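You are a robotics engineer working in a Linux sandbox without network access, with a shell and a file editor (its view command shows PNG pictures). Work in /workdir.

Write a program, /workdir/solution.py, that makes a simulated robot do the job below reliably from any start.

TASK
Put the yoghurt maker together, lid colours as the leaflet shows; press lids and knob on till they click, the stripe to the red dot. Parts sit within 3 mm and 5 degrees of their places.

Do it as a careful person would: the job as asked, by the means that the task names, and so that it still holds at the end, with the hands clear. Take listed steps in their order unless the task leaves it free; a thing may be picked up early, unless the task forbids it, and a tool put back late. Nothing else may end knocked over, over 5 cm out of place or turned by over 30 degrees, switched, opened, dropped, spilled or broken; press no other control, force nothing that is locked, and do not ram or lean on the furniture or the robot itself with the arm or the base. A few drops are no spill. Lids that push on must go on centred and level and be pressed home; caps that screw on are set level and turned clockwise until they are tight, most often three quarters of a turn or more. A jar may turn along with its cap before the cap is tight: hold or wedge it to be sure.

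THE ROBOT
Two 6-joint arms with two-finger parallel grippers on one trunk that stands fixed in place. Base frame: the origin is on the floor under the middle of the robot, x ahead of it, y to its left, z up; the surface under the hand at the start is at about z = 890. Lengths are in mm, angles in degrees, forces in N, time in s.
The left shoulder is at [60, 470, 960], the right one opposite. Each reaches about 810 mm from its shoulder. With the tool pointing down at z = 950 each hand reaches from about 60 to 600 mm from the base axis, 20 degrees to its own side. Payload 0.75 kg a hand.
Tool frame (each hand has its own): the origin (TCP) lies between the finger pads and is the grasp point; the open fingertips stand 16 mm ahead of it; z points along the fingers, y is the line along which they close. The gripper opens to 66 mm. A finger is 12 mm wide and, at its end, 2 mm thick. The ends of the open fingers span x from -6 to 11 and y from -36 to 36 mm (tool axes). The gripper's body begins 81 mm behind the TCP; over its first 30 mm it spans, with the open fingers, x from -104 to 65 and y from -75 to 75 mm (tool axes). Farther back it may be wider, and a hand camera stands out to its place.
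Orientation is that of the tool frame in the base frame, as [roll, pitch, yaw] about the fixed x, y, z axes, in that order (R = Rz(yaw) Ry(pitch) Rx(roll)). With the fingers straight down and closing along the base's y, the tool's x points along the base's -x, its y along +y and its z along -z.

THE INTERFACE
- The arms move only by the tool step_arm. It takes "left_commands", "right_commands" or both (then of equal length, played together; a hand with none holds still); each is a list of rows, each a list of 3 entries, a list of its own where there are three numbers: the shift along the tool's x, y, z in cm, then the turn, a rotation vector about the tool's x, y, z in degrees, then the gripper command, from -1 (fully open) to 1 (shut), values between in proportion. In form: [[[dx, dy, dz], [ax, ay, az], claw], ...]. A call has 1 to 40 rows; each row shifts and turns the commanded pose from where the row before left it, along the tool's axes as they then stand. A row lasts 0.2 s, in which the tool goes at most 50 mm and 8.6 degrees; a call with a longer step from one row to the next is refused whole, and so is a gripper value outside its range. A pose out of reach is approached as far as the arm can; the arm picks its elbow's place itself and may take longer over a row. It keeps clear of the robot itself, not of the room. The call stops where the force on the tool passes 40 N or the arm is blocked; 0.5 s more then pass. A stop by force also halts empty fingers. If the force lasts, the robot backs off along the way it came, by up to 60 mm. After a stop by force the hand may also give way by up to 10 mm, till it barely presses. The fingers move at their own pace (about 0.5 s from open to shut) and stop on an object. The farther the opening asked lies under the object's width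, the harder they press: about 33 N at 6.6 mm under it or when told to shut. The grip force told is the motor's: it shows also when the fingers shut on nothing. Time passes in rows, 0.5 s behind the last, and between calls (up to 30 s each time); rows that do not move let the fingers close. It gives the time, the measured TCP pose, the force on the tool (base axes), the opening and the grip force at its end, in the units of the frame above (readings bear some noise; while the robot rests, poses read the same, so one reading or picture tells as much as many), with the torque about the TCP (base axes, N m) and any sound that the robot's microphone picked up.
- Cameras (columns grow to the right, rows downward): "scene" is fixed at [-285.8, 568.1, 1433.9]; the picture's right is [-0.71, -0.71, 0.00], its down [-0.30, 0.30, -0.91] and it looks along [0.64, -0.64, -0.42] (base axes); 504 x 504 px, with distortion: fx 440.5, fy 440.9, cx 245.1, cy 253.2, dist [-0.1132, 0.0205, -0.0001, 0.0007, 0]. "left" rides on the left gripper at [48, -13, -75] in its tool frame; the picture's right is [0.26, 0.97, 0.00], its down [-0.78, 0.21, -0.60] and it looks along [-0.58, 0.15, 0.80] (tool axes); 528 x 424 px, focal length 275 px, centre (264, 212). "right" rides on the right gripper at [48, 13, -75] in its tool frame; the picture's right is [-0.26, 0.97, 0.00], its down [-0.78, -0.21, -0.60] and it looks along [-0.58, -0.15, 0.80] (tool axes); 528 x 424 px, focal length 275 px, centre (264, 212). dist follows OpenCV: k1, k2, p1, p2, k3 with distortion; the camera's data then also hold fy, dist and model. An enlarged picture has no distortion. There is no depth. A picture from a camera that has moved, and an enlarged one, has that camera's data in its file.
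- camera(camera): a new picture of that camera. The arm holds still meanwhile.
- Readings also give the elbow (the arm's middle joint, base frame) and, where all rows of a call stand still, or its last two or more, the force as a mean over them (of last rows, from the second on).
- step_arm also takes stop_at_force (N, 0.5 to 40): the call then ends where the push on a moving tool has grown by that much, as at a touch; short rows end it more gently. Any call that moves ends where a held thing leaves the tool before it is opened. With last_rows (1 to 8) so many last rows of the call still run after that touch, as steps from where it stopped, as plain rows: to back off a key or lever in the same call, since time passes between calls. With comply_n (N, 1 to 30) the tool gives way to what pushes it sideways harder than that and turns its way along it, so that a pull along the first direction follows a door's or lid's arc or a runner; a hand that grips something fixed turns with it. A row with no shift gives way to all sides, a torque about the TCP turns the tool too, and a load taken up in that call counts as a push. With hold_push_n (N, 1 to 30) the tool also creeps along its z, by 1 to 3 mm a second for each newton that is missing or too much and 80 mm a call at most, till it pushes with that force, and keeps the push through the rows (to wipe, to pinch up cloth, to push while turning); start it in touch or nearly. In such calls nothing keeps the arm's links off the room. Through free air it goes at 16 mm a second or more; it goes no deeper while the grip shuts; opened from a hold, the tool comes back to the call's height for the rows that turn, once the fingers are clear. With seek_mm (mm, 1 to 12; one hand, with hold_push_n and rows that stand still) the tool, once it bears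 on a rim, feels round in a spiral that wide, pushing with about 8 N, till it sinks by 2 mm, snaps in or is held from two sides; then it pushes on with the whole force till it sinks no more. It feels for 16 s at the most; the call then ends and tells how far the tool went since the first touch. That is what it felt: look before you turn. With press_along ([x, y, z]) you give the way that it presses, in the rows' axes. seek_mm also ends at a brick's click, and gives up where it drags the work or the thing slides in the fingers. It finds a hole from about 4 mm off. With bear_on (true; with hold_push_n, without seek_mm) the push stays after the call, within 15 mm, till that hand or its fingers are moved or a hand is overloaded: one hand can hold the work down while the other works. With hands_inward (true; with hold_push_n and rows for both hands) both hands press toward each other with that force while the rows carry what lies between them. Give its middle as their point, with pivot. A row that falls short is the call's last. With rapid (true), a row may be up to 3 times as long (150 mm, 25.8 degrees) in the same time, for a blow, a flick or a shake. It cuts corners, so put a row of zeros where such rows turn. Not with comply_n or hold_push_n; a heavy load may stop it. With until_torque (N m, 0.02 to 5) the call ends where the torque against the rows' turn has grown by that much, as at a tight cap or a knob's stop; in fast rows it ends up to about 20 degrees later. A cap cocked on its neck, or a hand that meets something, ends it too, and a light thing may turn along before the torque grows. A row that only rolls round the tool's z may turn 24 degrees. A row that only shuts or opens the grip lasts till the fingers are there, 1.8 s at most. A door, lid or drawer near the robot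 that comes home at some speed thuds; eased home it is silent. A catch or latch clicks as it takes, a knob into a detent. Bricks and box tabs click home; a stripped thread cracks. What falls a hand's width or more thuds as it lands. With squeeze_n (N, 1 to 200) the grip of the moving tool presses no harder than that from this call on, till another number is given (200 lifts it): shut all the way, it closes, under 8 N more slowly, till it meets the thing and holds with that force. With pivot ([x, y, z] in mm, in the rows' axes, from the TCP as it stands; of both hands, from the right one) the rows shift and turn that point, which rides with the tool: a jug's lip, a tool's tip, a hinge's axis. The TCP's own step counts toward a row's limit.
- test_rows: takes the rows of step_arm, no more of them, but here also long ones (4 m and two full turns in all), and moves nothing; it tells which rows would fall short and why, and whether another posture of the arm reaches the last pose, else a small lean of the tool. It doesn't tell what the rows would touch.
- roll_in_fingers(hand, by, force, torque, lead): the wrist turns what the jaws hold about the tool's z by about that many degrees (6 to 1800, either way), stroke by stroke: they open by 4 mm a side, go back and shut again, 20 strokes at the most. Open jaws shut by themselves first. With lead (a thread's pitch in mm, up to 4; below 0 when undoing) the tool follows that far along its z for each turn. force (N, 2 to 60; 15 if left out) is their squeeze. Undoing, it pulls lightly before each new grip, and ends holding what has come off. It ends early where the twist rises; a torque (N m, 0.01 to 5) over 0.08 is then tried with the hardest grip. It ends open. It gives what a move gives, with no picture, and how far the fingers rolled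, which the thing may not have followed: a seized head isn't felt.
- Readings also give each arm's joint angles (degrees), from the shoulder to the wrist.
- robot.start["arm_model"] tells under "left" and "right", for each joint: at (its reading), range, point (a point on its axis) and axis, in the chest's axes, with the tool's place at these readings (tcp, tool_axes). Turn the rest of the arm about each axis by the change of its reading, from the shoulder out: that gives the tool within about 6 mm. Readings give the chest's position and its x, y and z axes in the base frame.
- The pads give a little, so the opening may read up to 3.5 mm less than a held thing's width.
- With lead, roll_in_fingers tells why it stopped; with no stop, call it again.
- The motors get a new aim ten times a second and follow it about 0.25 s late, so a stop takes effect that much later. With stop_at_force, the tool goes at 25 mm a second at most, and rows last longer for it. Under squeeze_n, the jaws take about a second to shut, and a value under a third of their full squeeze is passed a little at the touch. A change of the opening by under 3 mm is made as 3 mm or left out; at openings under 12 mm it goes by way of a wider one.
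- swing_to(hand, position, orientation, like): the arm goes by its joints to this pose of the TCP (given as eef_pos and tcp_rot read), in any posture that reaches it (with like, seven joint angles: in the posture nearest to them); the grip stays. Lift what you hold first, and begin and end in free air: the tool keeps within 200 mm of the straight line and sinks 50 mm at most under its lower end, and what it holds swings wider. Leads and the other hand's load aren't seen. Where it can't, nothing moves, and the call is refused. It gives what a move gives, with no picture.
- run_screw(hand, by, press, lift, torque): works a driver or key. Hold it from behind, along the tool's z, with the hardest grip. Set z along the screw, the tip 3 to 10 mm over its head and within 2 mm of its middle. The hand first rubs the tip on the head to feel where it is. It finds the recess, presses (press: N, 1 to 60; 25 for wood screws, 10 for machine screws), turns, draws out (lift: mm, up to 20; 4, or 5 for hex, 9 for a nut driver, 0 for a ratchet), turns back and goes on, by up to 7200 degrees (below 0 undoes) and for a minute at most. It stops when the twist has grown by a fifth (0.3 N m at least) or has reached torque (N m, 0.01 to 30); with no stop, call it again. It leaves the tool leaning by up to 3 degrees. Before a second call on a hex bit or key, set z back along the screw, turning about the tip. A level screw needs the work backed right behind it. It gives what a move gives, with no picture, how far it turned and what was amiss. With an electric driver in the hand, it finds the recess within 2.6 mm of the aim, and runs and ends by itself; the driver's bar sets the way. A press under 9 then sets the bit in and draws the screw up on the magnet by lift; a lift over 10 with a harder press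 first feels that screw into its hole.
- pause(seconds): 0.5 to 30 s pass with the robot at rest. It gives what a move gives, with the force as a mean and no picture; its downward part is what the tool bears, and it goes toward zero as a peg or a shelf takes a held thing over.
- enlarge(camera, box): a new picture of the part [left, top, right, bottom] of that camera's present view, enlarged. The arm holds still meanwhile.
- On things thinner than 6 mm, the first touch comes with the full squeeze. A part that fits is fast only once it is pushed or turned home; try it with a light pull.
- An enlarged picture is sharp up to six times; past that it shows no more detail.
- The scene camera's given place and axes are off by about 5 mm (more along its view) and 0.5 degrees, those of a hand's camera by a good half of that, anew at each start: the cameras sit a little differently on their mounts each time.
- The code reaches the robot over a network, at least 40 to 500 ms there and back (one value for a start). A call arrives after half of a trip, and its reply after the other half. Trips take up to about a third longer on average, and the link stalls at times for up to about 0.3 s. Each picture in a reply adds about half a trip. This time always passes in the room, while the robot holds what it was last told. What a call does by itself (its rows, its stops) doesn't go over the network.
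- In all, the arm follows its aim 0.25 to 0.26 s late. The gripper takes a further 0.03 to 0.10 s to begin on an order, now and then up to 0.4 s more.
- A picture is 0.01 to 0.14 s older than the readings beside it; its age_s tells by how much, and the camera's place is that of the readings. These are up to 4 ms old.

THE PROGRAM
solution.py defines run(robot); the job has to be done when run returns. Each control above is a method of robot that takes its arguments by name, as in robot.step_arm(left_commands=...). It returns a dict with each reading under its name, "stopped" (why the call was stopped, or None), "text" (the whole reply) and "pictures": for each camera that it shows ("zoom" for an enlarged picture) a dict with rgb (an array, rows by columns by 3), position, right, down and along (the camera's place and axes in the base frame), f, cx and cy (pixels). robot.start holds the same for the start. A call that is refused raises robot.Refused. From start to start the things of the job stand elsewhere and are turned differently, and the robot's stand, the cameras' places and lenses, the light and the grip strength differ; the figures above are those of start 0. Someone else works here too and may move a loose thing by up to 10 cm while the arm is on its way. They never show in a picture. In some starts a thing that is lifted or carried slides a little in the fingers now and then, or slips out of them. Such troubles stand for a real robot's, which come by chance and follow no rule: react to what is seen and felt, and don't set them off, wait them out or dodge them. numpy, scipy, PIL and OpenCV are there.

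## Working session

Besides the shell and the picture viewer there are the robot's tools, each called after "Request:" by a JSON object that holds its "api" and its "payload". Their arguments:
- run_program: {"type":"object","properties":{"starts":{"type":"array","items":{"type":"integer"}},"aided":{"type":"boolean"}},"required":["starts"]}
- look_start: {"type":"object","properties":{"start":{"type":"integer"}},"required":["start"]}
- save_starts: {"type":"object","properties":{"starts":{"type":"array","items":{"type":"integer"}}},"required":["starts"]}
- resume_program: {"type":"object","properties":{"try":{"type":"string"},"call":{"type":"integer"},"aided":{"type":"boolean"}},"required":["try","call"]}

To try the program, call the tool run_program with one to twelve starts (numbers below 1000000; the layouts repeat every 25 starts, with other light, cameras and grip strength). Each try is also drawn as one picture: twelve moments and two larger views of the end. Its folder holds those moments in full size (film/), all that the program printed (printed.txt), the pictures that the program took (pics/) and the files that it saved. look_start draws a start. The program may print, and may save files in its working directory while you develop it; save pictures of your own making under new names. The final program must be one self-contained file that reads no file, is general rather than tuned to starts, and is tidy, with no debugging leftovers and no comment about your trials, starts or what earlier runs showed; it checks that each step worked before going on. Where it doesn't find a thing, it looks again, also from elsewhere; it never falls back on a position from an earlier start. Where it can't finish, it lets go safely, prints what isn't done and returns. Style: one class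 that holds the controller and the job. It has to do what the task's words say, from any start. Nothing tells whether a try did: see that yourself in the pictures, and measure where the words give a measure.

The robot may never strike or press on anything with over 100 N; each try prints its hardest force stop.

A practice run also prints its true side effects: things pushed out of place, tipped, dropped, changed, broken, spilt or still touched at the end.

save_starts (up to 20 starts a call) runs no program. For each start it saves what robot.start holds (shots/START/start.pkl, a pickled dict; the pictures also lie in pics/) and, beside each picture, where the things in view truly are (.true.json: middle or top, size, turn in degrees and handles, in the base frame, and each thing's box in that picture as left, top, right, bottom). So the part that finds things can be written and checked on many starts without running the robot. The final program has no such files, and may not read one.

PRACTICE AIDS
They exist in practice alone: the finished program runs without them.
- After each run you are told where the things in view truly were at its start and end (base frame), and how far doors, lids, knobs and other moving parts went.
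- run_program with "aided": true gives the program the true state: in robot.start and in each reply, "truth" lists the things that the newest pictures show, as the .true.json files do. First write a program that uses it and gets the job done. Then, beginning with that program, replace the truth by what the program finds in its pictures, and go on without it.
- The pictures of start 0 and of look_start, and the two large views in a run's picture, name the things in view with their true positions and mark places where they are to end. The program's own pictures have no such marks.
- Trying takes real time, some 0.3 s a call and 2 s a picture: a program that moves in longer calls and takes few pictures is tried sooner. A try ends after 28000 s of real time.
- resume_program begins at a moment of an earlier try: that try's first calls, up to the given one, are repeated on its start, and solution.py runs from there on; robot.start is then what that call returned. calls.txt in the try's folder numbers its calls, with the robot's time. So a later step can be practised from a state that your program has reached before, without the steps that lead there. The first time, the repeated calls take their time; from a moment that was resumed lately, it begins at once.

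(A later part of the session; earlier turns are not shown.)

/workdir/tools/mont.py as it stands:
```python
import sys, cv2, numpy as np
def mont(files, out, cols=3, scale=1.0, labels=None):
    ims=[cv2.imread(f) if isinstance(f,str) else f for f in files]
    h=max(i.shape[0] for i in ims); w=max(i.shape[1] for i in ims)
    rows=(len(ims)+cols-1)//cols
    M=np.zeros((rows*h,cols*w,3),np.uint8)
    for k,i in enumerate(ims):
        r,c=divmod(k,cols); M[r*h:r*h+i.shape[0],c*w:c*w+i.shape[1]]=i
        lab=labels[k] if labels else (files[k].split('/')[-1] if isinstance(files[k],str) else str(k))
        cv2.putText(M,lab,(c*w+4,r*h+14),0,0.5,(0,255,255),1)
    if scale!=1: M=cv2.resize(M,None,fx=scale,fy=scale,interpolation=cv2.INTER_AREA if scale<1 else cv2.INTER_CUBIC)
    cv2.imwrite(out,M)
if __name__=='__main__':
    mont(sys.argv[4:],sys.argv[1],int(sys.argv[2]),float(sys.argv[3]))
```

```bash
cd /workdir; ls -R runs/004_start0; cat runs/004_start0/calls.txt; python3 tools/mont.py view/a.png 3 1 runs/004_start0/pics/*zoom*.png
```

```text
runs/004_start0:
calls.txt
film
film.png
pics
printed.txt
solution.py

runs/004_start0/film:
00_0s.png
01_0s.png
02_0s.png
03_0s.png
04_0s.png
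05_0s.png
06_2s.png
07_2s.png
08_2s.png
09_2s.png
10_2s.png
11_2s.png

runs/004_start0/pics:
000_left.json
000_left.png
000_right.json
000_right.png
000_scene.json
000_scene.png
001_zoom.json
001_zoom.png
002_zoom.json
002_zoom.png
003_zoom.json
003_zoom.png
004_zoom.json
004_zoom.png
005_zoom.json
005_zoom.png
006_zoom.json
006_zoom.png
1 0.1 s enlarge
2 0.4 s enlarge
3 0.7 s enlarge
4 1.0 s enlarge
5 1.3 s enlarge
6 1.6 s enlarge
```

View /workdir/view/a.png

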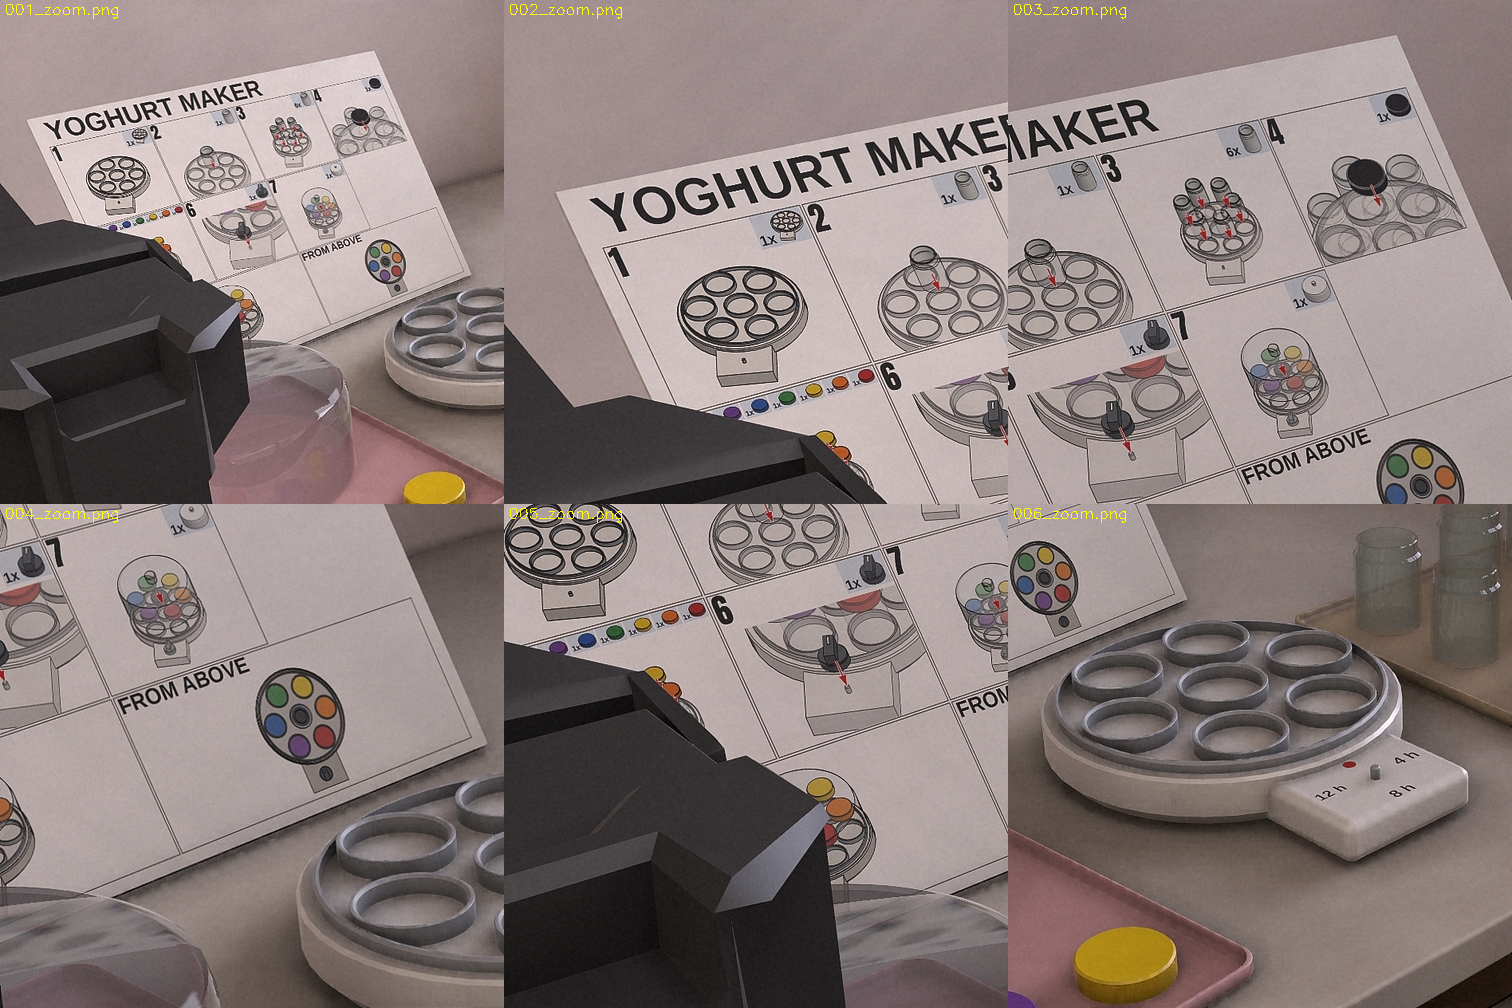

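```bash
cd /workdir; python3 - <<'E'
import json,pickle,numpy as np
for s in range(25):
    t=json.load(open(f'shots/{s}/pics/000_scene.true.json'))['things']
    b=t[0]; a=np.radians(b['yaw']+90); C=np.array(b['centre'][:2])+30*np.array([np.cos(a),np.sin(a)])
    W=[C]+[C+72*np.array([np.cos(a+np.radians(k)),np.sin(a+np.radians(k))]) for k in (30,90,150,210,270,330)]
    print(s,C.round(), 'R',[int(np.hypot(*(w-[60,-470]))) for w in W],'L',[int(np.hypot(*(w-[60,470]))) for w in W])
for z in (930,980,1015,1110):
    print(z,[(th,int(np.sqrt(600**2-(z+200*np.cos(np.radians(th))-960)**2)+200*np.sin(np.radians(th)))) for th in (0,20,30,40,45,50,55,60,70)])
E
cat > solution.py <<'E'
import numpy as np, time, pickle
from scipy.spatial.transform import Rotation as Rot
def eul(e): return Rot.from_euler('xyz',e,degrees=True).as_matrix()
def ori(az,tilt):
    return Rot.from_euler('z',az,degrees=True).as_matrix()@Rot.from_euler('y',-tilt,degrees=True).as_matrix()@np.diag([-1.,1,-1])
SH={'left':np.array([60,470.]),'right':np.array([60,-470.])}
class H:
    def __init__(s,robot,side):
        s.r=robot; s.side=side; st=robot.start
        s.p=np.array(st[side+'_eef_pos'],float); s.R=eul(st[side+'_tcp_rot']); s.g=-1
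    def go(s,p,R,v=30,w=6,hold=0,**kw):
        p=np.array(p,float); rv=Rot.from_matrix(s.R.T@R).as_rotvec(degrees=True)
        n=int(max(1,np.ceil(np.linalg.norm(p-s.p)/v),np.ceil(np.linalg.norm(rv)/w)))
        rows=[]; Rc=s.R
        for i in range(n):
            rows.append([list(Rc.T@(p-s.p)/n/10),list(rv/n),s.g]); Rc=Rc@Rot.from_rotvec(rv/n,degrees=True).as_matrix()
        rows+=[[[0,0,0],[0,0,0],s.g]]*hold
        t=time.time()
        r=s.r.step_arm(**{s.side+'_commands':rows},**kw); s.p=p; s.R=R; s.last=r
        m=np.array(r[s.side+'_eef_pos']); Rm=eul(r[s.side+'_tcp_rot'])
        print('go',p.round(1),'err',(m-p).round(1),Rot.from_matrix(Rm@R.T).as_rotvec(degrees=True).round(1),'F',r[s.side+'_ft_force'],'q',r[s.side+'_joint angles'],r['stopped'],r['clock'],list(r.get('pictures',{})),round(time.time()-t,1))
        return r
    def at(s,p,tilt,**kw):
        d=np.array(p[:2])-SH[s.side]
        return s.go(p,ori(np.degrees(np.arctan2(d[1],d[0])),tilt),**kw)
def run(robot):
    h=H(robot,'right')
    r=h.go(h.p,h.R); print(r['text'])
    h.go(h.p,h.R); h.go(h.p,h.R)
    h.at([420,-200,1100],30)
    h.go(h.p,h.R,hold=3)
    t=time.time(); robot.camera(camera='right'); print('cam',time.time()-t)
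    h.at([500,-120,1060],45); robot.camera(camera='right')
    h.at([560,-65,1020],45); robot.camera(camera='right')
    robot.enlarge(camera='right',box=[164,60,364,260])
    robot.enlarge(camera='scene',box=[120,150,260,290])
    for d in ([1,0,0],)*6+([-1,0,0],)*6+([0,1,0],)*6+([0,-1,0],)*6+([0,0,1],)*8+([0,0,-1],)*8:
        h.go(h.p+d,h.R)
    h.at([560,-65,1100],70); robot.camera(camera='right')
    h.at([560,-65,1100],90); robot.camera(camera='right')
    robot.enlarge(camera='scene',box=[100,120,260,280])
E
```

```text
0 [563. -64.] R [646, 717, 692, 622, 574, 604, 676] L [733, 752, 682, 665, 722, 788, 802]
1 [498. -19.] R [628, 698, 680, 612, 559, 581, 652] L [656, 672, 602, 589, 648, 713, 724]
2 [511.  -9.] R [644, 715, 694, 625, 574, 599, 671] L [657, 673, 603, 590, 650, 714, 725]
3 [540. -12.] R [663, 732, 716, 649, 594, 613, 684] L [680, 704, 633, 610, 662, 731, 750]
4 [499. -14.] R [633, 700, 690, 626, 566, 578, 648] L [653, 677, 606, 583, 635, 703, 723]
5 [551. -13.] R [670, 738, 727, 662, 603, 617, 687] L [688, 718, 647, 617, 664, 734, 759]
6 [515.  -4.] R [651, 722, 699, 629, 580, 607, 679] L [656, 670, 601, 590, 650, 715, 724]
7 [494. -15.] R [628, 698, 681, 613, 559, 580, 651] L [650, 666, 597, 583, 642, 707, 718]
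8 [521. -59.] R [617, 686, 672, 606, 549, 566, 636] L [701, 726, 654, 631, 684, 752, 772]
9 [545. -13.] R [666, 736, 717, 649, 596, 619, 690] L [684, 706, 635, 615, 669, 737, 754]
10 [601. -72.] R [671, 742, 719, 649, 600, 628, 700] L [765, 790, 719, 695, 746, 815, 836]
11 [536. -65.] R [624, 694, 677, 609, 555, 576, 647] L [716, 738, 667, 646, 700, 768, 786]
12 [499. -17.] R [630, 697, 688, 624, 564, 575, 644] L [655, 681, 609, 585, 637, 705, 726]
13 [535. -14.] R [658, 728, 707, 638, 587, 613, 685] L [678, 696, 626, 610, 667, 733, 747]
14 [525. -21.] R [646, 716, 699, 631, 577, 597, 668] L [675, 697, 626, 606, 661, 729, 745]
15 [552. -20.] R [666, 737, 714, 644, 595, 623, 695] L [694, 713, 643, 626, 683, 749, 763]
16 [592. -60.] R [671, 742, 716, 646, 599, 631, 703] L [751, 771, 701, 682, 737, 804, 820]
17 [ 560. -115.] R [613, 684, 662, 593, 542, 569, 641] L [769, 791, 720, 699, 753, 821, 839]
18 [537.  -3.] R [667, 737, 719, 651, 598, 619, 690] L [671, 694, 623, 602, 656, 724, 741]
19 [522. -22.] R [643, 713, 695, 627, 573, 595, 666] L [674, 694, 624, 606, 662, 729, 744]
20 [501.   0.] R [644, 713, 699, 633, 576, 593, 663] L [644, 665, 594, 575, 630, 697, 713]
21 [544.  -2.] R [672, 744, 720, 650, 601, 630, 701] L [676, 693, 623, 608, 666, 732, 744]
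22 [539. -70.] R [624, 695, 672, 603, 553, 580, 652] L [721, 739, 669, 653, 710, 777, 790]
23 [538. -13.] R [661, 730, 716, 649, 593, 609, 680] L [679, 705, 634, 609, 660, 729, 750]
24 [568. -18.] R [679, 750, 729, 660, 609, 634, 705] L [704, 727, 656, 634, 687, 756, 774]
930 [(0, 575), (20, 647), (30, 682), (40, 715), (45, 730), (50, 745), (55, 757), (60, 769), (70, 786)]
980 [(0, 558), (20, 631), (30, 668), (40, 703), (45, 719), (50, 734), (55, 748), (60, 761), (70, 781)]
1015 [(0, 543), (20, 617), (30, 654), (40, 691), (45, 708), (50, 724), (55, 739), (60, 752), (70, 775)]
1110 [(0, 487), (20, 564), (30, 605), (40, 646), (45, 665), (50, 684), (55, 702), (60, 718), (70, 746)]
```

Request:
{"api": "run_program", "payload": {"starts": [0]}}

```text
start 0: the program ran to its end; ended at 52 s after 57 calls; force stops 0; side effects: none; picture: runs/005_start0/film.png
truly, at the start (base frame, mm): yoghurt maker base middle [533.0, -65.0, 913.0], turned -89.0 degrees; yoghurt jar middle [625.0, -265.0, 928.0], turned -90.0 degrees; yoghurt jar middle [625.0, -350.0, 928.0], turned -90.0 degrees; yoghurt jar middle [637.0, -437.0, 928.0], turned -36.0 degrees; yoghurt jar middle [545.0, -265.0, 928.0], turned -90.0 degrees; yoghurt jar middle [545.0, -350.0, 928.0], turned -90.0 degrees; yoghurt jar middle [544.0, -460.0, 928.0], turned -179.0 degrees; yoghurt jar middle [465.0, -265.0, 928.0], turned -90.0 degrees; yoghurt maker cover middle [552.0, 242.0, 948.0], turned -85.0 degrees; red jar lid middle [374.0, 316.0, 900.0], turned -85.0 degrees; orange jar lid middle [385.0, -265.0, 900.0], turned -90.0 degrees; yellow jar lid middle [391.0, 136.0, 900.0], turned -85.0 degrees; green jar lid middle [366.0, -426.0, 900.0], turned 35.0 degrees; blue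 jar lid middle [468.0, -461.0, 900.0], turned 67.0 degrees; purple jar lid middle [392.0, 218.0, 900.0], turned -113.0 degrees; black jar lid middle [385.0, -350.0, 900.0], turned -90.0 degrees
truly, at the end (base frame, mm): yoghurt maker base middle [533.0, -65.0, 913.0], turned -89.0 degrees; yoghurt jar middle [625.0, -265.0, 928.0], turned -90.0 degrees; yoghurt jar middle [625.0, -350.0, 928.0], turned -90.0 degrees; yoghurt jar middle [637.0, -437.0, 928.0], turned -36.0 degrees; yoghurt jar middle [545.0, -265.0, 928.0], turned -90.0 degrees; yoghurt jar middle [545.0, -350.0, 928.0], turned -90.0 degrees; yoghurt jar middle [544.0, -460.0, 928.0], turned -179.0 degrees; yoghurt jar middle [465.0, -265.0, 928.0], turned -90.0 degrees; yoghurt maker cover middle [552.0, 242.0, 948.0], turned -85.0 degrees; red jar lid middle [374.0, 316.0, 900.0], turned -85.0 degrees; orange jar lid middle [385.0, -265.0, 900.0], turned -90.0 degrees; yellow jar lid middle [391.0, 136.0, 900.0], turned -85.0 degrees; green jar lid middle [366.0, -426.0, 900.0], turned 35.0 degrees; blue jar lid middle [468.0, -461.0, 900.0], turned 67.0 degrees; purple jar lid middle [392.0, 218.0, 900.0], turned -113.0 degrees; black jar lid middle [385.0, -350.0, 900.0], turned -90.0 degrees
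[4.1, 3.7, 1.9] q [39.2, 31.4, 0.0, 63.9, -0.4, 40.7, 0.4] None 34.0 [] 0.2
go [ 560.  -65. 1022.] err [ 0.3  1.4 -9. ] [-0.7  0.7 -0. ] F [1.1, 1.1, -0.3] q [39.2, 31.4, 0.0, 63.9, -0.4, 40.7, 0.4] None 34.9 [] 0.2
go [ 560.  -65. 1023.] err [  0.3   1.3 -10. ] [-0.7  0.7 -0. ] F [-2.8, -1.5, -3.4] q [39.2, 31.4, 0.0, 63.9, -0.4, 40.8, 0.4] None 35.9 [] 0.2
go [ 560.  -65. 1024.] err [ -0.1   1.3 -11.1] [-0.9  0.8 -0.1] F [-5.3, -3.7, -4.7] q [39.2, 31.4, 0.0, 63.9, -0.4, 40.9, 0.4] None 36.8 [] 0.2
go [ 560.  -65. 1025.] err [ -0.1   1.2 -12. ] [-0.9  0.8 -0.1] F [-4.3, -2.5, -3.7] q [39.2, 31.4, 0.0, 63.9, -0.4, 41.0, 0.4] None 37.7 [] 0.2
go [ 560.  -65. 1026.] err [ -0.4   0.9 -13.2] [-1.   1.  -0.1] F [-6.1, -3.7, -5.3] q [39.2, 31.4, 0.0, 63.8, -0.4, 41.2, 0.4] None 38.5 [] 0.3
go [ 560.  -65. 1027.] err [ -0.4   0.7 -13.3] [-1.1  1.1 -0.1] F [-12.2, -9.0, -8.4] q [39.2, 31.4, 0.0, 63.7, -0.4, 41.4, 0.4] None 39.6 [] 0.2
go [ 560.  -65. 1028.] err [ -0.4   0.7 -13.7] [-1.1  1.1 -0.1] F [-11.6, -9.5, -7.8] q [39.2, 31.4, 0.0, 63.6, -0.4, 41.6, 0.4] None 40.5 [] 0.2
go [ 560.  -65. 1027.] err [ -0.2   0.7 -12.3] [-1.   1.  -0.1] F [-8.7, -6.8, -5.5] q [39.1, 31.4, 0.0, 63.5, -0.4, 41.6, 0.4] None 41.5 [] 0.2
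go [ 560.  -65. 1026.] err [ -0.2   0.7 -11.1] [-1.   1.  -0.1] F [-2.5, -1.3, -0.6] q [39.1, 31.4, 0.0, 63.5, -0.4, 41.6, 0.4] None 42.4 [] 0.2
go [ 560.  -65. 1025.] err [-0.1  0.7 -9.9] [-1.   1.  -0.1] F [-1.7, -1.0, -1.8] q [39.1, 31.4, 0.0, 63.4, -0.4, 41.6, 0.4] None 43.2 [] 0.2
go [ 560.  -65. 1024.] err [ 0.2  0.9 -8.5] [-0.9  0.8 -0.1] F [2.1, 2.3, 1.7] q [39.1, 31.4, 0.0, 63.4, -0.4, 41.5, 0.4] None 44.2 [] 0.4
go [ 560.  -65. 1023.] err [ 0.3  0.9 -7.5] [-0.9  0.8 -0.1] F [2.1, 2.2, 1.2] q [39.1, 31.4, 0.0, 63.4, -0.4, 41.5, 0.4] None 45.1 [] 0.2
go [ 560.  -65. 1022.] err [ 0.8  0.9 -6. ] [-0.7  0.7 -0.1] F [5.8, 4.5, 4.6] q [39.1, 31.4, 0.0, 63.5, -0.4, 41.2, 0.4] None 46.0 [] 0.2
go [ 560.  -65. 1021.] err [ 1.   1.1 -4.9] [-0.7  0.6 -0.1] F [10.1, 9.4, 5.9] q [39.1, 31.4, 0.0, 63.5, -0.4, 41.1, 0.3] None 47.0 [] 0.2
go [ 560.  -65. 1020.] err [ 1.1  1.1 -3.9] [-0.6  0.5 -0.1] F [9.4, 7.6, 5.6] q [39.1, 31.4, 0.0, 63.5, -0.4, 41.0, 0.3] None 47.9 [] 0.2
go [ 560.  -65. 1100.] err [  4.4   4.  -20.4] [-1.7  1.7  0. ] F [17.3, 14.7, 1.6] q [39.1, 22.7, 0.0, 78.5, -0.7, 11.3, 0.5] None 49.5 [] 0.4
go [ 560.  -65. 1100.] err [ 0.7  2.4 -1.2] [-0.6  0.5  0.3] F [5.8, 6.9, 5.2] q [39.0, 22.2, 0.0, 90.1, -0.7, -21.4, 0.5] None 51.3 [] 0.4
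```

```bash
cd /workdir; head -62 runs/005_start0/printed.txt | cut -c1-200; ls runs/005_start0/pics; python3 tools/mont.py view/a.png 3 1 $(ls runs/005_start0/pics/*.png | grep -v 000_)
```

```text
go [ 343.6 -318.8 1116.8] err [ 0.2 -0.3  0. ] [-0.1 -0.  -0.1] F [4.7, 0.7, 4.7] q [28.1, -6.0, 0.0, 86.0, -0.2, 100.5, 28.0] None 0.8 [] 0.2
clock: 0.8
left_eef_pos: [396.8, 469.8, 1112.0]
left_tcp_rot: [179.9, -0.5, -179.9]
left_ft_force: [-3.1, -1.2, -3.7]
left_mean force: [-3.06, -0.9, -2.53]
left_moment: [0.01, -0.31, 0.04]
left_grip_width: 65.9
left_gripper_force: 0.1
left_joint angles: [0.1, -3.2, 0.0, 83.8, -0.1, 100.0, 0.1]
left_elbow: [103.2, 470.1, 1263.0]
right_eef_pos: [343.8, -319.1, 1116.8]
right_tcp_rot: [-179.6, -0.4, 180.0]
right_ft_force: [4.7, 0.7, 4.7]
right_mean force: [3.53, 1.48, 3.74]
right_moment: [-0.09, 0.31, 0.01]
right_grip_width: 65.9
right_gripper_force: 0.0
right_joint angles: [28.1, -6.0, 0.0, 86.0, -0.2, 100.5, 28.0]
right_elbow: [84.9, -456.9, 1264.9]
right joints allow a turn about the tool's z of: [140.0, -200.0]
chest position: [0.0, 0.0, 959.8]
chest axes: [[1.0, 0.0, 0.0], [0.0, 1.0, 0.0], [0.0, 0.0, 1.0]]
go [ 343.6 -318.8 1116.8] err [ 0.1 -0.3 -0.1] [-0.1 -0.  -0.1] F [4.8, 2.7, 4.3] q [28.1, -6.0, 0.0, 86.0, -0.2, 100.5, 28.0] None 1.8 [] 0.2
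go [ 343.6 -318.8 1116.8] err [ 0.1 -0.3 -0.2] [-0.1 -0.  -0.1] F [3.9, 1.5, 4.2] q [28.1, -6.0, 0.0, 86.0, -0.2, 100.5, 28.0] None 2.7 [] 0.2
go [ 420. -200. 1100.] err [ 0.6 -2.5  5.8] [ 0.2 -0.5 -0.5] F [2.8, 1.0, 8.5] q [36.7, -2.2, 0.0, 89.1, -0.3, 62.6, 0.3] None 5.0 [] 0.5
go [ 420. -200. 1100.] err [ 0.8 -1.8  5.1] [ 0.2 -0.6 -0.4] F [1.3, 0.3, 6.3] q [36.7, -2.1, 0.0, 89.2, -0.3, 62.4, 0.2] None 6.5 [] 0.5
cam 0.45298218727111816
go [ 500. -120. 1060.] err [-2.4 -4.9 -0.6] [-0.7  0.5 -0.3] F [-13.7, -10.6, -5.7] q [38.3, 12.0, 0.0, 85.4, -0.4, 38.5, 0.2] None 8.3 [] 0.4
go [ 560.  -65. 1020.] err [-0.3 -3.7 -0.9] [-0.4  0.2 -0.3] F [-17.5, -13.8, -6.7] q [38.9, 30.1, 0.0, 65.3, -0.4, 40.0, 0.3] None 10.1 [] 0.4
go [ 561.  -65. 1020.] err [-0.4 -2.4 -0.8] [-0.4  0.2 -0.3] F [-18.1, -14.8, -6.6] q [38.9, 30.4, 0.0, 64.7, -0.3, 40.2, 0.2] None 12.0 [] 0.2
go [ 562.  -65. 1020.] err [-1.1 -1.9 -2. ] [-0.4  0.2 -0.2] F [-19.5, -15.4, -6.7] q [38.9, 30.6, 0.0, 64.6, -0.3, 40.3, 0.1] None 12.8 [] 0.2
go [ 563.  -65. 1020.] err [-1.5 -1.7 -1.1] [-0.4  0.2 -0.2] F [-19.2, -14.8, -5.8] q [38.9, 30.8, 0.0, 64.2, -0.2, 40.5, 0.1] None 13.7 [] 0.2
go [ 564.  -65. 1020.] err [-1.7 -0.5 -1.5] [-0.4  0.2 -0.1] F [-19.5, -14.4, -5.8] q [38.9, 31.1, 0.0, 63.8, -0.2, 40.6, 0.0] None 14.8 [] 0.2
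go [ 565.  -65. 1020.] err [-2.4 -0.3 -1.6] [-0.4  0.2 -0.1] F [-18.7, -13.8, -6.3] q [38.9, 31.2, 0.0, 63.7, -0.2, 40.6, 0.0] None 15.7 [] 0.2
go [ 566.  -65. 1020.] err [-2.5  0.  -1. ] [-0.4  0.2 -0. ] F [-20.5, -14.5, -7.2] q [38.8, 31.4, 0.0, 63.2, 0.0, 40.9, -0.2] None 16.6 [] 0.4
go [ 565.  -65. 1020.] err [-1.4  0.  -0.8] [-0.4  0.2 -0. ] F [-17.2, -12.3, -4.2] q [38.8, 31.4, 0.0, 63.1, 0.0, 40.9, -0.2] None 17.5 [] 0.2
go [ 564.  -65. 1020.] err [-0.3  0.  -0.7] [-0.4  0.2 -0. ] F [-6.3, -4.8, -1.6] q [38.8, 31.4, 0.0, 63.1, 0.0, 41.0, -0.2] None 18.4 [] 0.2
go [ 563.  -65. 1020.] err [ 0.7  0.  -0.9] [-0.4  0.2 -0. ] F [4.0, 3.0, 4.1] q [38.8, 31.4, 0.0, 63.1, 0.0, 41.0, -0.2] None 19.3 [] 0.2
go [ 562.  -65. 1020.] err [ 1.2 -0.6 -3.6] [-0.6  0.4 -0.1] F [10.7, 8.2, 6.0] q [38.8, 31.4, 0.0, 63.5, -0.1, 40.9, -0.2] None 20.2 [] 0.2
go [ 561.  -65. 1020.] err [ 2.1 -0.6 -3.9] [-0.6  0.4 -0. ] F [10.2, 6.5, 5.4] q [38.8, 31.4, 0.0, 63.5, -0.1, 40.9, -0.2] None 21.1 [] 0.2
go [ 560.  -65. 1020.] err [ 2.5 -1.4 -6.8] [-0.8  0.6 -0.2] F [12.3, 8.6, 6.3] q [38.8, 31.4, 0.0, 64.0, -0.2, 40.7, 0.0] None 22.0 [] 0.3
go [ 560.  -64. 1020.] err [ 2.  -1.9 -7. ] [-0.8  0.6 -0.2] F [-0.4, -1.4, -1.3] q [38.9, 31.4, 0.0, 64.0, -0.3, 40.7, 0.1] None 22.9 [] 0.2
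go [ 560.  -63. 1020.] err [ 1.6 -2.4 -7.2] [-0.8  0.6 -0.2] F [1.5, 1.0, 0.1] q [39.0, 31.4, 0.0, 64.0, -0.4, 40.7, 0.2] None 23.8 [] 0.2
go [ 560.  -62. 1020.] err [ 1.1 -2.4 -6.9] [-0.8  0.6 -0.2] F [-8.4, -8.0, -3.5] q [39.1, 31.4, 0.0, 64.0, -0.5, 40.7, 0.4] None 24.8 [] 0.3
go [ 560.  -61. 1020.] err [ 0.2 -2.4 -6.7] [-0.8  0.6 -0.1] F [-9.1, -8.5, -3.2] q [39.2, 31.4, 0.0, 64.0, -0.6, 40.7, 0.6] None 25.7 [] 0.2
go [ 560.  -60. 1020.] err [ 0.2 -3.2 -6.5] [-0.7  0.6 -0.1] F [-8.3, -7.9, -3.0] q [39.3, 31.4, 0.0, 63.9, -0.6, 40.7, 0.6] None 26.6 [] 0.2
go [ 560.  -59. 1020.] err [ 0.4 -3.3 -4.5] [-0.7  0.5 -0.1] F [-16.3, -14.5, -7.8] q [39.3, 31.4, 0.0, 63.6, -0.7, 40.8, 0.7] None 27.5 [] 0.4
go [ 560.  -60. 1020.] err [ 0.5 -2.1 -4.2] [-0.6  0.4 -0.1] F [-11.4, -8.8, -2.5] q [39.3, 31.4, 0.0, 63.5, -0.7, 40.8, 0.7] None 28.5 [] 0.2
go [ 560.  -61. 1020.] err [ 0.5 -1.  -4.1] [-0.6  0.4 -0.1] F [-3.4, -2.3, 0.0] q [39.3, 31.4, 0.0, 63.5, -0.7, 40.8, 0.7] None 29.4 [] 0.3
go [ 560.  -62. 1020.] err [ 0.5  0.  -4.2] [-0.6  0.4 -0.1] F [7.5, 6.4, 4.6] q [39.3, 31.4, 0.0, 63.5, -0.7, 40.8, 0.7] None 30.3 [] 0.3
go [ 560.  -63. 1020.] err [ 0.3  1.1 -4.5] [-0.6  0.5 -0. ] F [2.7, 4.3, 2.6] q [39.3, 31.4, 0.0, 63.6, -0.6, 40.8, 0.6] None 31.2 [] 0.2
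go [ 560.  -64. 1020.] err [ 0.4  1.6 -5.4] [-0.7  0.6 -0. ] F [10.1, 9.9, 4.7] q [39.3, 31.4, 0.0, 63.7, -0.5, 40.8, 0.5] None 32.1 [] 0.2
go [ 560.  -65. 1020.] err [ 0.2  1.7 -6.7] [-0.7  0.7 -0. ] F [11.5, 10.6, 5.5] q [39.2, 31.4, 0.0, 63.9, -0.4, 40.7, 0.4] None 33.1 [] 0.4
go [ 560.  -65. 1021.] err [ 0.2  1.4 -8. ] [-0.7  0.7 -0. ] F [4.1, 3.7, 1.9] q [39.2, 31.4, 0.0, 63.9, -0.4, 40.7, 0.4] None 34.0 [] 0.2
go [ 560.  -65. 1022.] err [ 0.3  1.4 -9. ] [-0.7  0.7 -0. ] F [1.1, 1.1, -0.3] q [39.2, 31.4, 0.0, 63.9, -0.4, 40.7, 0.4] None 34.9 [] 0.2
go [ 560.  -65. 1023.] err [  0.3   1.3 -10. ] [-0.7  0.7 -0. ] F [-2.8, -1.5, -3.4] q [39.2, 31.4, 0.0, 63.9, -0.4, 40.8, 0.4] None 35.9 [] 0.2
go [ 560.  -65. 1024.] err [ -0.1   1.3 -11.1] [-0.9  0.8 -0.1] F [-5.3, -3.7, -4.7] q [39.2, 31.4, 0.0, 63.9, -0.4, 40.9, 0.4] None 36.8 [] 0.2
go [ 560.  -65. 1025.] err [ -0.1   1.2 -12. ] [-0.9  0.8 -0.1] F [-4.3, -2.5, -3.7] q [39.2, 31.4, 0.0, 63.9, -0.4, 41.0, 0.4] None 37.7 [] 0.2
go [ 560.  -65. 1026.] err [ -0.4   0.9 -13.2] [-1.   1.  -0.1] F [-6.1, -3.7, -5.3] q [39.2, 31.4, 0.0, 63.8, -0.4, 41.2, 0.4] None 38.5 [] 0.3
go [ 560.  -65. 1027.] err [ -0.4   0.7 -13.3] [-1.1  1.1 -0.1] F [-12.2, -9.0, -8.4] q [39.2, 31.4, 0.0, 63.7, -0.4, 41.4, 0.4] None 39.6 [] 0.2
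go [ 560.  -65. 1028.] err [ -0.4   0.7 -13.7] [-1.1  1.1 -0.1] F [-11.6, -9.5, -7.8] q [39.2, 31.4, 0.0, 63.6, -0.4, 41.6, 0.4] None 40.5 [] 0.2
000_left.json
000_left.png
000_right.json
000_right.png
000_scene.json
000_scene.png
007_right.json
007_right.png
009_right.json
009_right.png
012_right.json
012_right.png
013_zoom.json
013_zoom.png
014_zoom.json
014_zoom.png
063_right.json
063_right.png
065_right.json
065_right.png
066_zoom.json
066_zoom.png
```

View /workdir/view/a.png

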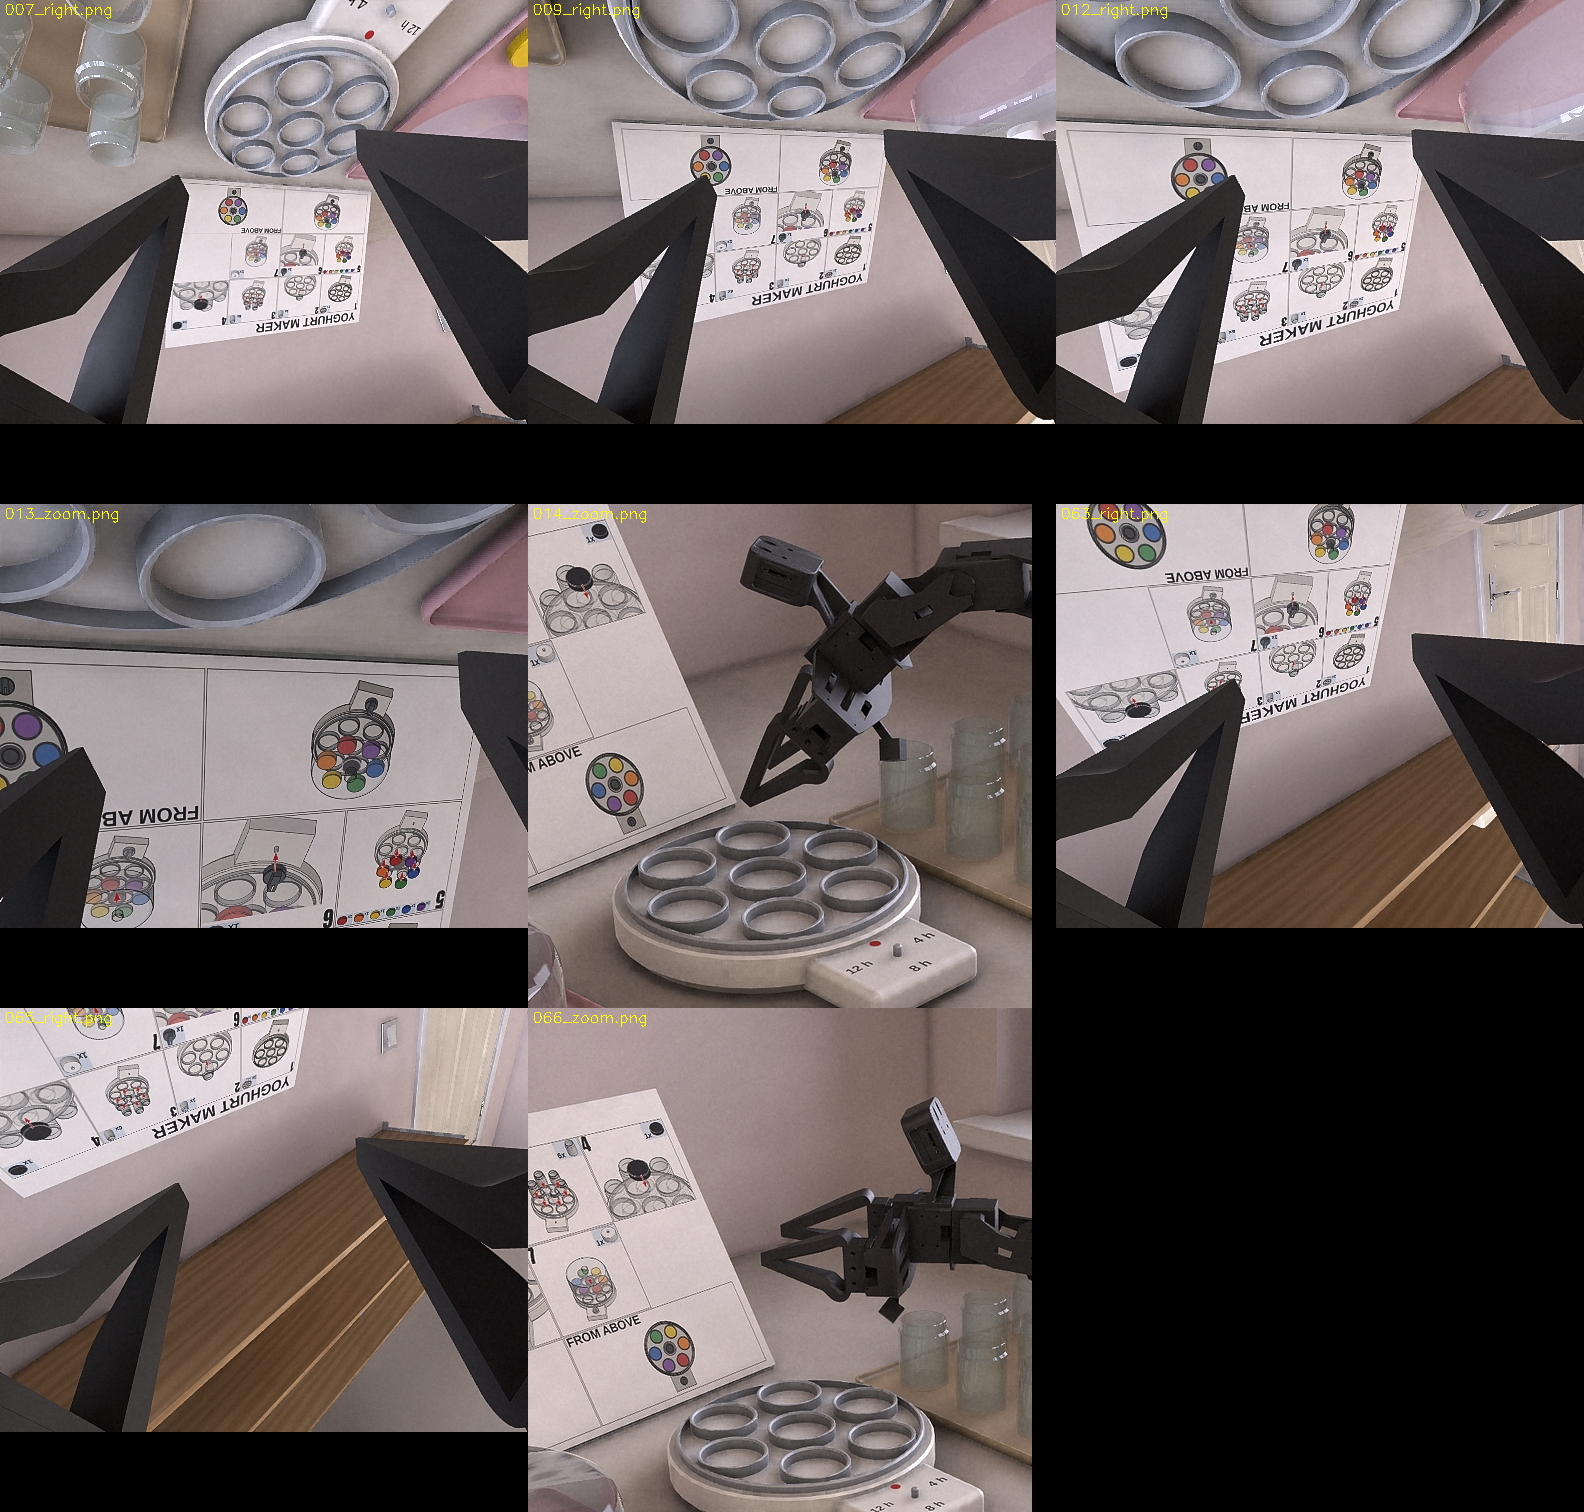

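```bash
cd /workdir; mkdir -p dev; cat > dev/kin.py <<'E'
import numpy as np, time, pickle, cv2
from scipy.spatial.transform import Rotation as Rot
J=[0,1,3,4,5,6]
def eul(e): return Rot.from_euler('xyz',e,degrees=True).as_matrix()
def rotv(v): return cv2.Rodrigues(np.asarray(v,float))[0]
def logr(R): return Rot.from_matrix(R).as_rotvec()
def ori(az,tilt,flip=False):
    R=rotv([0,0,np.radians(az)])@rotv([0,-np.radians(tilt),0])@np.diag([-1.,1,-1])
    return R@np.diag([-1.,-1,1]) if flip else R
class Kin:
    def __init__(s,start,side):
        m=start['arm_model'][side]
        s.at=np.array(m['at'])[J]; s.lim=np.array(m['range'])[J]
        s.pt=np.array(m['point'])[J]+start['chest position']; a=np.array(m['axis'])[J]; s.ax=a/np.linalg.norm(a,axis=1)[:,None]
        s.p0=np.array(m['tcp'])+start['chest position']; u,_,v=np.linalg.svd(np.array(m['tool_axes']).T); s.R0=u@v
        s.sh=s.pt[1]
    def fk(s,q,jac=False):
        R=np.eye(3); t=np.zeros(3); A=[];P=[]
        for i in range(6):
            A.append(R@s.ax[i]); P.append(R@s.pt[i]+t)
            Ri=rotv(s.ax[i]*np.radians(q[i]-s.at[i])); t=t+R@(s.pt[i]-Ri@s.pt[i]); R=R@Ri
        p=R@s.p0+t; Rt=R@s.R0
        if not jac: return p,Rt
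        A=np.array(A);P=np.array(P)
        return p,Rt,np.vstack([np.cross(A,p-P).T,A.T])
    def ik(s,p,R,q):
        q=np.array(q,float)
        W=np.array([1,1,1,200,200,200.])
        for _ in range(60):
            pp,RR,Jm=s.fk(q,True); e=np.r_[p-pp,logr(R@RR.T)]*W
            if np.abs(e).max()<1e-3: break
            Jw=Jm*W[:,None]; d=np.degrees(np.linalg.solve(Jw.T@Jw+4*np.eye(6),Jw.T@e))
            q+=d*min(1,15/np.abs(d).max())
        return q,np.linalg.norm(e)
class H:
    def __init__(s,robot,side):
        s.r=robot; s.side=side; st=robot.start; s.k=Kin(st,side)
        s.p=np.array(st[side+'_eef_pos'],float); s.R=eul(st[side+'_tcp_rot']); s.g=-1
        s.read(st); s.qc=s.q.copy(); s.log=[]
    def read(s,r):
        s.last=r; s.mp=np.array(r[s.side+'_eef_pos']); s.mR=eul(r[s.side+'_tcp_rot']); s.qr=np.array(r[s.side+'_joint angles'])[J]
        s.q,_=s.k.ik(s.mp,s.mR,s.qr); s.F=np.array(r[s.side+'_ft_force']); s.w=r[s.side+'_grip_width']
    def rows(s,poses):
        rows=[]
        for p,R in poses:
            rows.append([list(s.R.T@(p-s.p)/10),list(np.degrees(logr(s.R.T@R))),s.g]); s.p=np.array(p,float); s.R=R
        return rows
    def play(s,poses,**kw):
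        for i in range(0,len(poses),40):
            r=s.r.step_arm(**{s.side+'_commands':s.rows(poses[i:i+40])},**kw); s.read(r)
        s.qc,_=s.k.ik(s.p,s.R,s.q)
        s.log.append(dict(p=s.p,R=s.R,qc=s.qc,q=s.q,qr=s.qr,F=s.F,t=r['clock'],mp=s.mp,mR=s.mR))
        if r['stopped']: print('STOP',r['stopped'])
        return r
    def go(s,p,R,v=30,w=6,hold=0,**kw):
        p=np.array(p,float); rv=logr(s.R.T@R)
        n=int(max(1,np.ceil(np.linalg.norm(p-s.p)/v),np.ceil(np.degrees(np.linalg.norm(rv))/w)))
        poses=[(s.p+(p-s.p)*(i+1)/n,s.R@rotv(rv*(i+1)/n)) for i in range(n)]+[(p,R)]*hold
        return s.play(poses,**kw)
    def goq(s,q,n=1,hold=0,**kw):
        return s.play([s.k.fk(s.qc+(q-s.qc)*(i+1)/n) for i in range(n)]+[s.k.fk(q)]*hold,**kw)
    def az(s,p):
        d=np.array(p[:2])-s.k.sh[:2]; return np.degrees(np.arctan2(d[1],d[0]))
    def at(s,p,tilt,**kw):
        return s.go(p,ori(s.az(p),tilt),**kw)
    def show(s,tag=''):
        print(tag,'qc',s.qc.round(2),'q-qc',(s.q-s.qc).round(2),'q-qr',(s.q-s.qr).round(2),'err',(s.mp-s.p).round(1),'F',s.F,s.last['clock'])
np.set_printoptions(linewidth=250,suppress=True)
E
cat > dev/e1.py <<'E'
def run(robot):
    h=H(robot,'right')
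    for P,th in (([420,-250,1020],35),([520,-80,1030],40)):
        h.at(P,th); h.show('arr')
        for i in range(3): h.goq(h.qc,hold=4); h.show('wait')
        q0=h.qc.copy()
        for d in [2,-2,2,0,0.5,1.0,1.2,1.4,1.6,1.8,2.0,1.8,1.6,1.4,1.2,1.0,0.8,0.6,0.4,0.2,0,-0.2,-0.4]:
            h.goq(q0+d*np.array([1,-1,1,1,1,1]),n=2,hold=2); h.show('d=%4.1f'%d)
        h.read(robot.pause(seconds=5)); h.show('pause')
        for n in (1,3,10,20):
            for d in (3,0):
                h.goq(q0+d*np.array([1,-1,1,1,1,1]),n=n); h.show('n=%2d d=%d'%(n,d))
                h.goq(h.qc,hold=2); h.show('   wait  ')
    pickle.dump(h.log,open('log.pkl','wb'))
E
cat dev/kin.py dev/e1.py > solution.py
```

```text
(no output)
```

Request:
{"api": "run_program", "payload": {"starts": [0]}}

```text
start 0: the program crashed; ended at 125 s after 73 calls; force stops 0; side effects: none; picture: runs/006_start0/film.png
truly, at the start (base frame, mm): yoghurt maker base middle [533.0, -65.0, 913.0], turned -89.0 degrees; yoghurt jar middle [625.0, -265.0, 928.0], turned -90.0 degrees; yoghurt jar middle [625.0, -350.0, 928.0], turned -90.0 degrees; yoghurt jar middle [637.0, -437.0, 928.0], turned -36.0 degrees; yoghurt jar middle [545.0, -265.0, 928.0], turned -90.0 degrees; yoghurt jar middle [545.0, -350.0, 928.0], turned -90.0 degrees; yoghurt jar middle [544.0, -460.0, 928.0], turned -179.0 degrees; yoghurt jar middle [465.0, -265.0, 928.0], turned -90.0 degrees; yoghurt maker cover middle [552.0, 242.0, 948.0], turned -85.0 degrees; red jar lid middle [374.0, 316.0, 900.0], turned -85.0 degrees; orange jar lid middle [385.0, -265.0, 900.0], turned -90.0 degrees; yellow jar lid middle [391.0, 136.0, 900.0], turned -85.0 degrees; green jar lid middle [366.0, -426.0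, 900.0], turned 35.0 degrees; blue jar lid middle [468.0, -461.0, 900.0], turned 67.0 degrees; purple jar lid middle [392.0, 218.0, 900.0], turned -113.0 degrees; black jar lid middle [385.0, -350.0, 900.0], turned -90.0 degrees
truly, at the end (base frame, mm): yoghurt maker base middle [533.0, -65.0, 913.0], turned -89.0 degrees; yoghurt jar middle [625.0, -265.0, 928.0], turned -90.0 degrees; yoghurt jar middle [625.0, -350.0, 928.0], turned -90.0 degrees; yoghurt jar middle [637.0, -437.0, 928.0], turned -36.0 degrees; yoghurt jar middle [545.0, -265.0, 928.0], turned -90.0 degrees; yoghurt jar middle [545.0, -350.0, 928.0], turned -90.0 degrees; yoghurt jar middle [544.0, -460.0, 928.0], turned -179.0 degrees; yoghurt jar middle [465.0, -265.0, 928.0], turned -90.0 degrees; yoghurt maker cover middle [552.0, 242.0, 948.0], turned -85.0 degrees; red jar lid middle [374.0, 316.0, 900.0], turned -85.0 degrees; orange jar lid middle [385.0, -265.0, 900.0], turned -90.0 degrees; yellow jar lid middle [391.0, 136.0, 900.0], turned -85.0 degrees; green jar lid middle [366.0, -426.0, 900.0], turned 35.0 degrees; blue jar lid middle [468.0, -461.0, 900.0], turned 67.0 degrees; purple jar lid middle [392.0, 218.0, 900.0], turned -113.0 degrees; black jar lid middle [385.0, -350.0, 900.0], turned -90.0 degrees
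err [ -1.4   0.4 -11. ] F [-9.4 -8.3 -5.5] 108.8
d= 0.8 qc [41.1  23.07 72.08  0.79 45.7   0.77] q-qc [ 0.24  0.63  0.31 -0.22  0.54  0.33] q-qr [ 0.04 -0.1   0.08 -0.03 -0.06  0.1 ] err [ -2.6   0.3 -10. ] F [-7.3 -6.1 -4. ] 110.3
d= 0.6 qc [40.9  23.27 71.88  0.59 45.5   0.57] q-qc [ 0.08  0.52  0.21 -0.02  0.66 -0.01] q-qr [-0.03 -0.01 -0.11 -0.03  0.16  0.07] err [-1.9 -0.6 -8.4] F [-11.6  -8.1  -4.6] 111.7
d= 0.4 qc [40.7  23.47 71.68  0.39 45.3   0.37] q-qc [ 0.08  0.31 -0.19  0.28  0.87 -0.11] q-qr [-0.02 -0.02 -0.11  0.07  0.17 -0.04] err [-2.1  0.3 -3.7] F [-6.  -4.4 -0.1] 113.2
d= 0.2 qc [40.5  23.67 71.48  0.19 45.1   0.17] q-qc [-0.01  0.16 -0.04  0.11  0.58 -0.2 ] q-qr [-0.01  0.03 -0.17 -0.    0.18  0.07] err [-1.  -0.7 -2.7] F [-6.2 -6.1 -0.7] 114.8
d= 0.0 qc [40.3  23.87 71.28 -0.01 44.9  -0.03] q-qc [ 0.04 -0.06  0.15  0.34  0.7  -0.29] q-qr [ 0.04  0.01 -0.07  0.02  0.1  -0.02] err [-2.7 -0.6 -2.1] F [-14.8 -12.1  -5. ] 116.2
d=-0.2 qc [40.1  24.07 71.08 -0.21 44.7  -0.23] q-qc [ 0.19 -0.15 -0.06 -0.4   0.61  0.3 ] q-qr [-0.02 -0.08  0.02 -0.12  0.01  0.07] err [-1.9 -0.3  0.7] F [-2.  -1.3  2.4] 117.7
d=-0.4 qc [39.9  24.27 70.88 -0.41 44.5  -0.43] q-qc [ 0.16 -0.19  0.09 -0.1   0.79  0.1 ] q-qr [ 0.05 -0.02  0.07 -0.11 -0.01  0.07] err [-2.9 -0.6 -0.5] F [-13.7 -11.2  -3.1] 119.2
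pause qc [39.9  24.27 70.88 -0.41 44.5  -0.43] q-qc [ 0.1  -0.03 -0.26  0.    0.89  0.06] q-qr [-0.    0.04 -0.09 -0.01  0.09  0.03] err [-1.9 -0.2  0.3] F [-9.8 -7.2 -2.5] 124.9
Traceback (most recent call last):
  File "solution.py", line 80, in run
    h.goq(q0+d*np.array([1,-1,1,1,1,1]),n=n); h.show('n=%2d d=%d'%(n,d))
    ~~~~~^^^^^^^^^^^^^^^^^^^^^^^^^^^^^^^^^^^
  File "solution.py", line 61, in goq
    return s.play([s.k.fk(s.qc+(q-s.qc)*(i+1)/n) for i in range(n)]+[s.k.fk(q)]*hold,**kw)
           ~~~~~~^^^^^^^^^^^^^^^^^^^^^^^^^^^^^^^^^^^^^^^^^^^^^^^^^^^^^^^^^^^^^^^^^^^^^^^^^
  File "solution.py", line 50, in play
    r=s.r.step_arm(**{s.side+'_commands':s.rows(poses[i:i+40])},**kw); s.read(r)
Refused: row 1 steps farther than a row can; nothing moved
```

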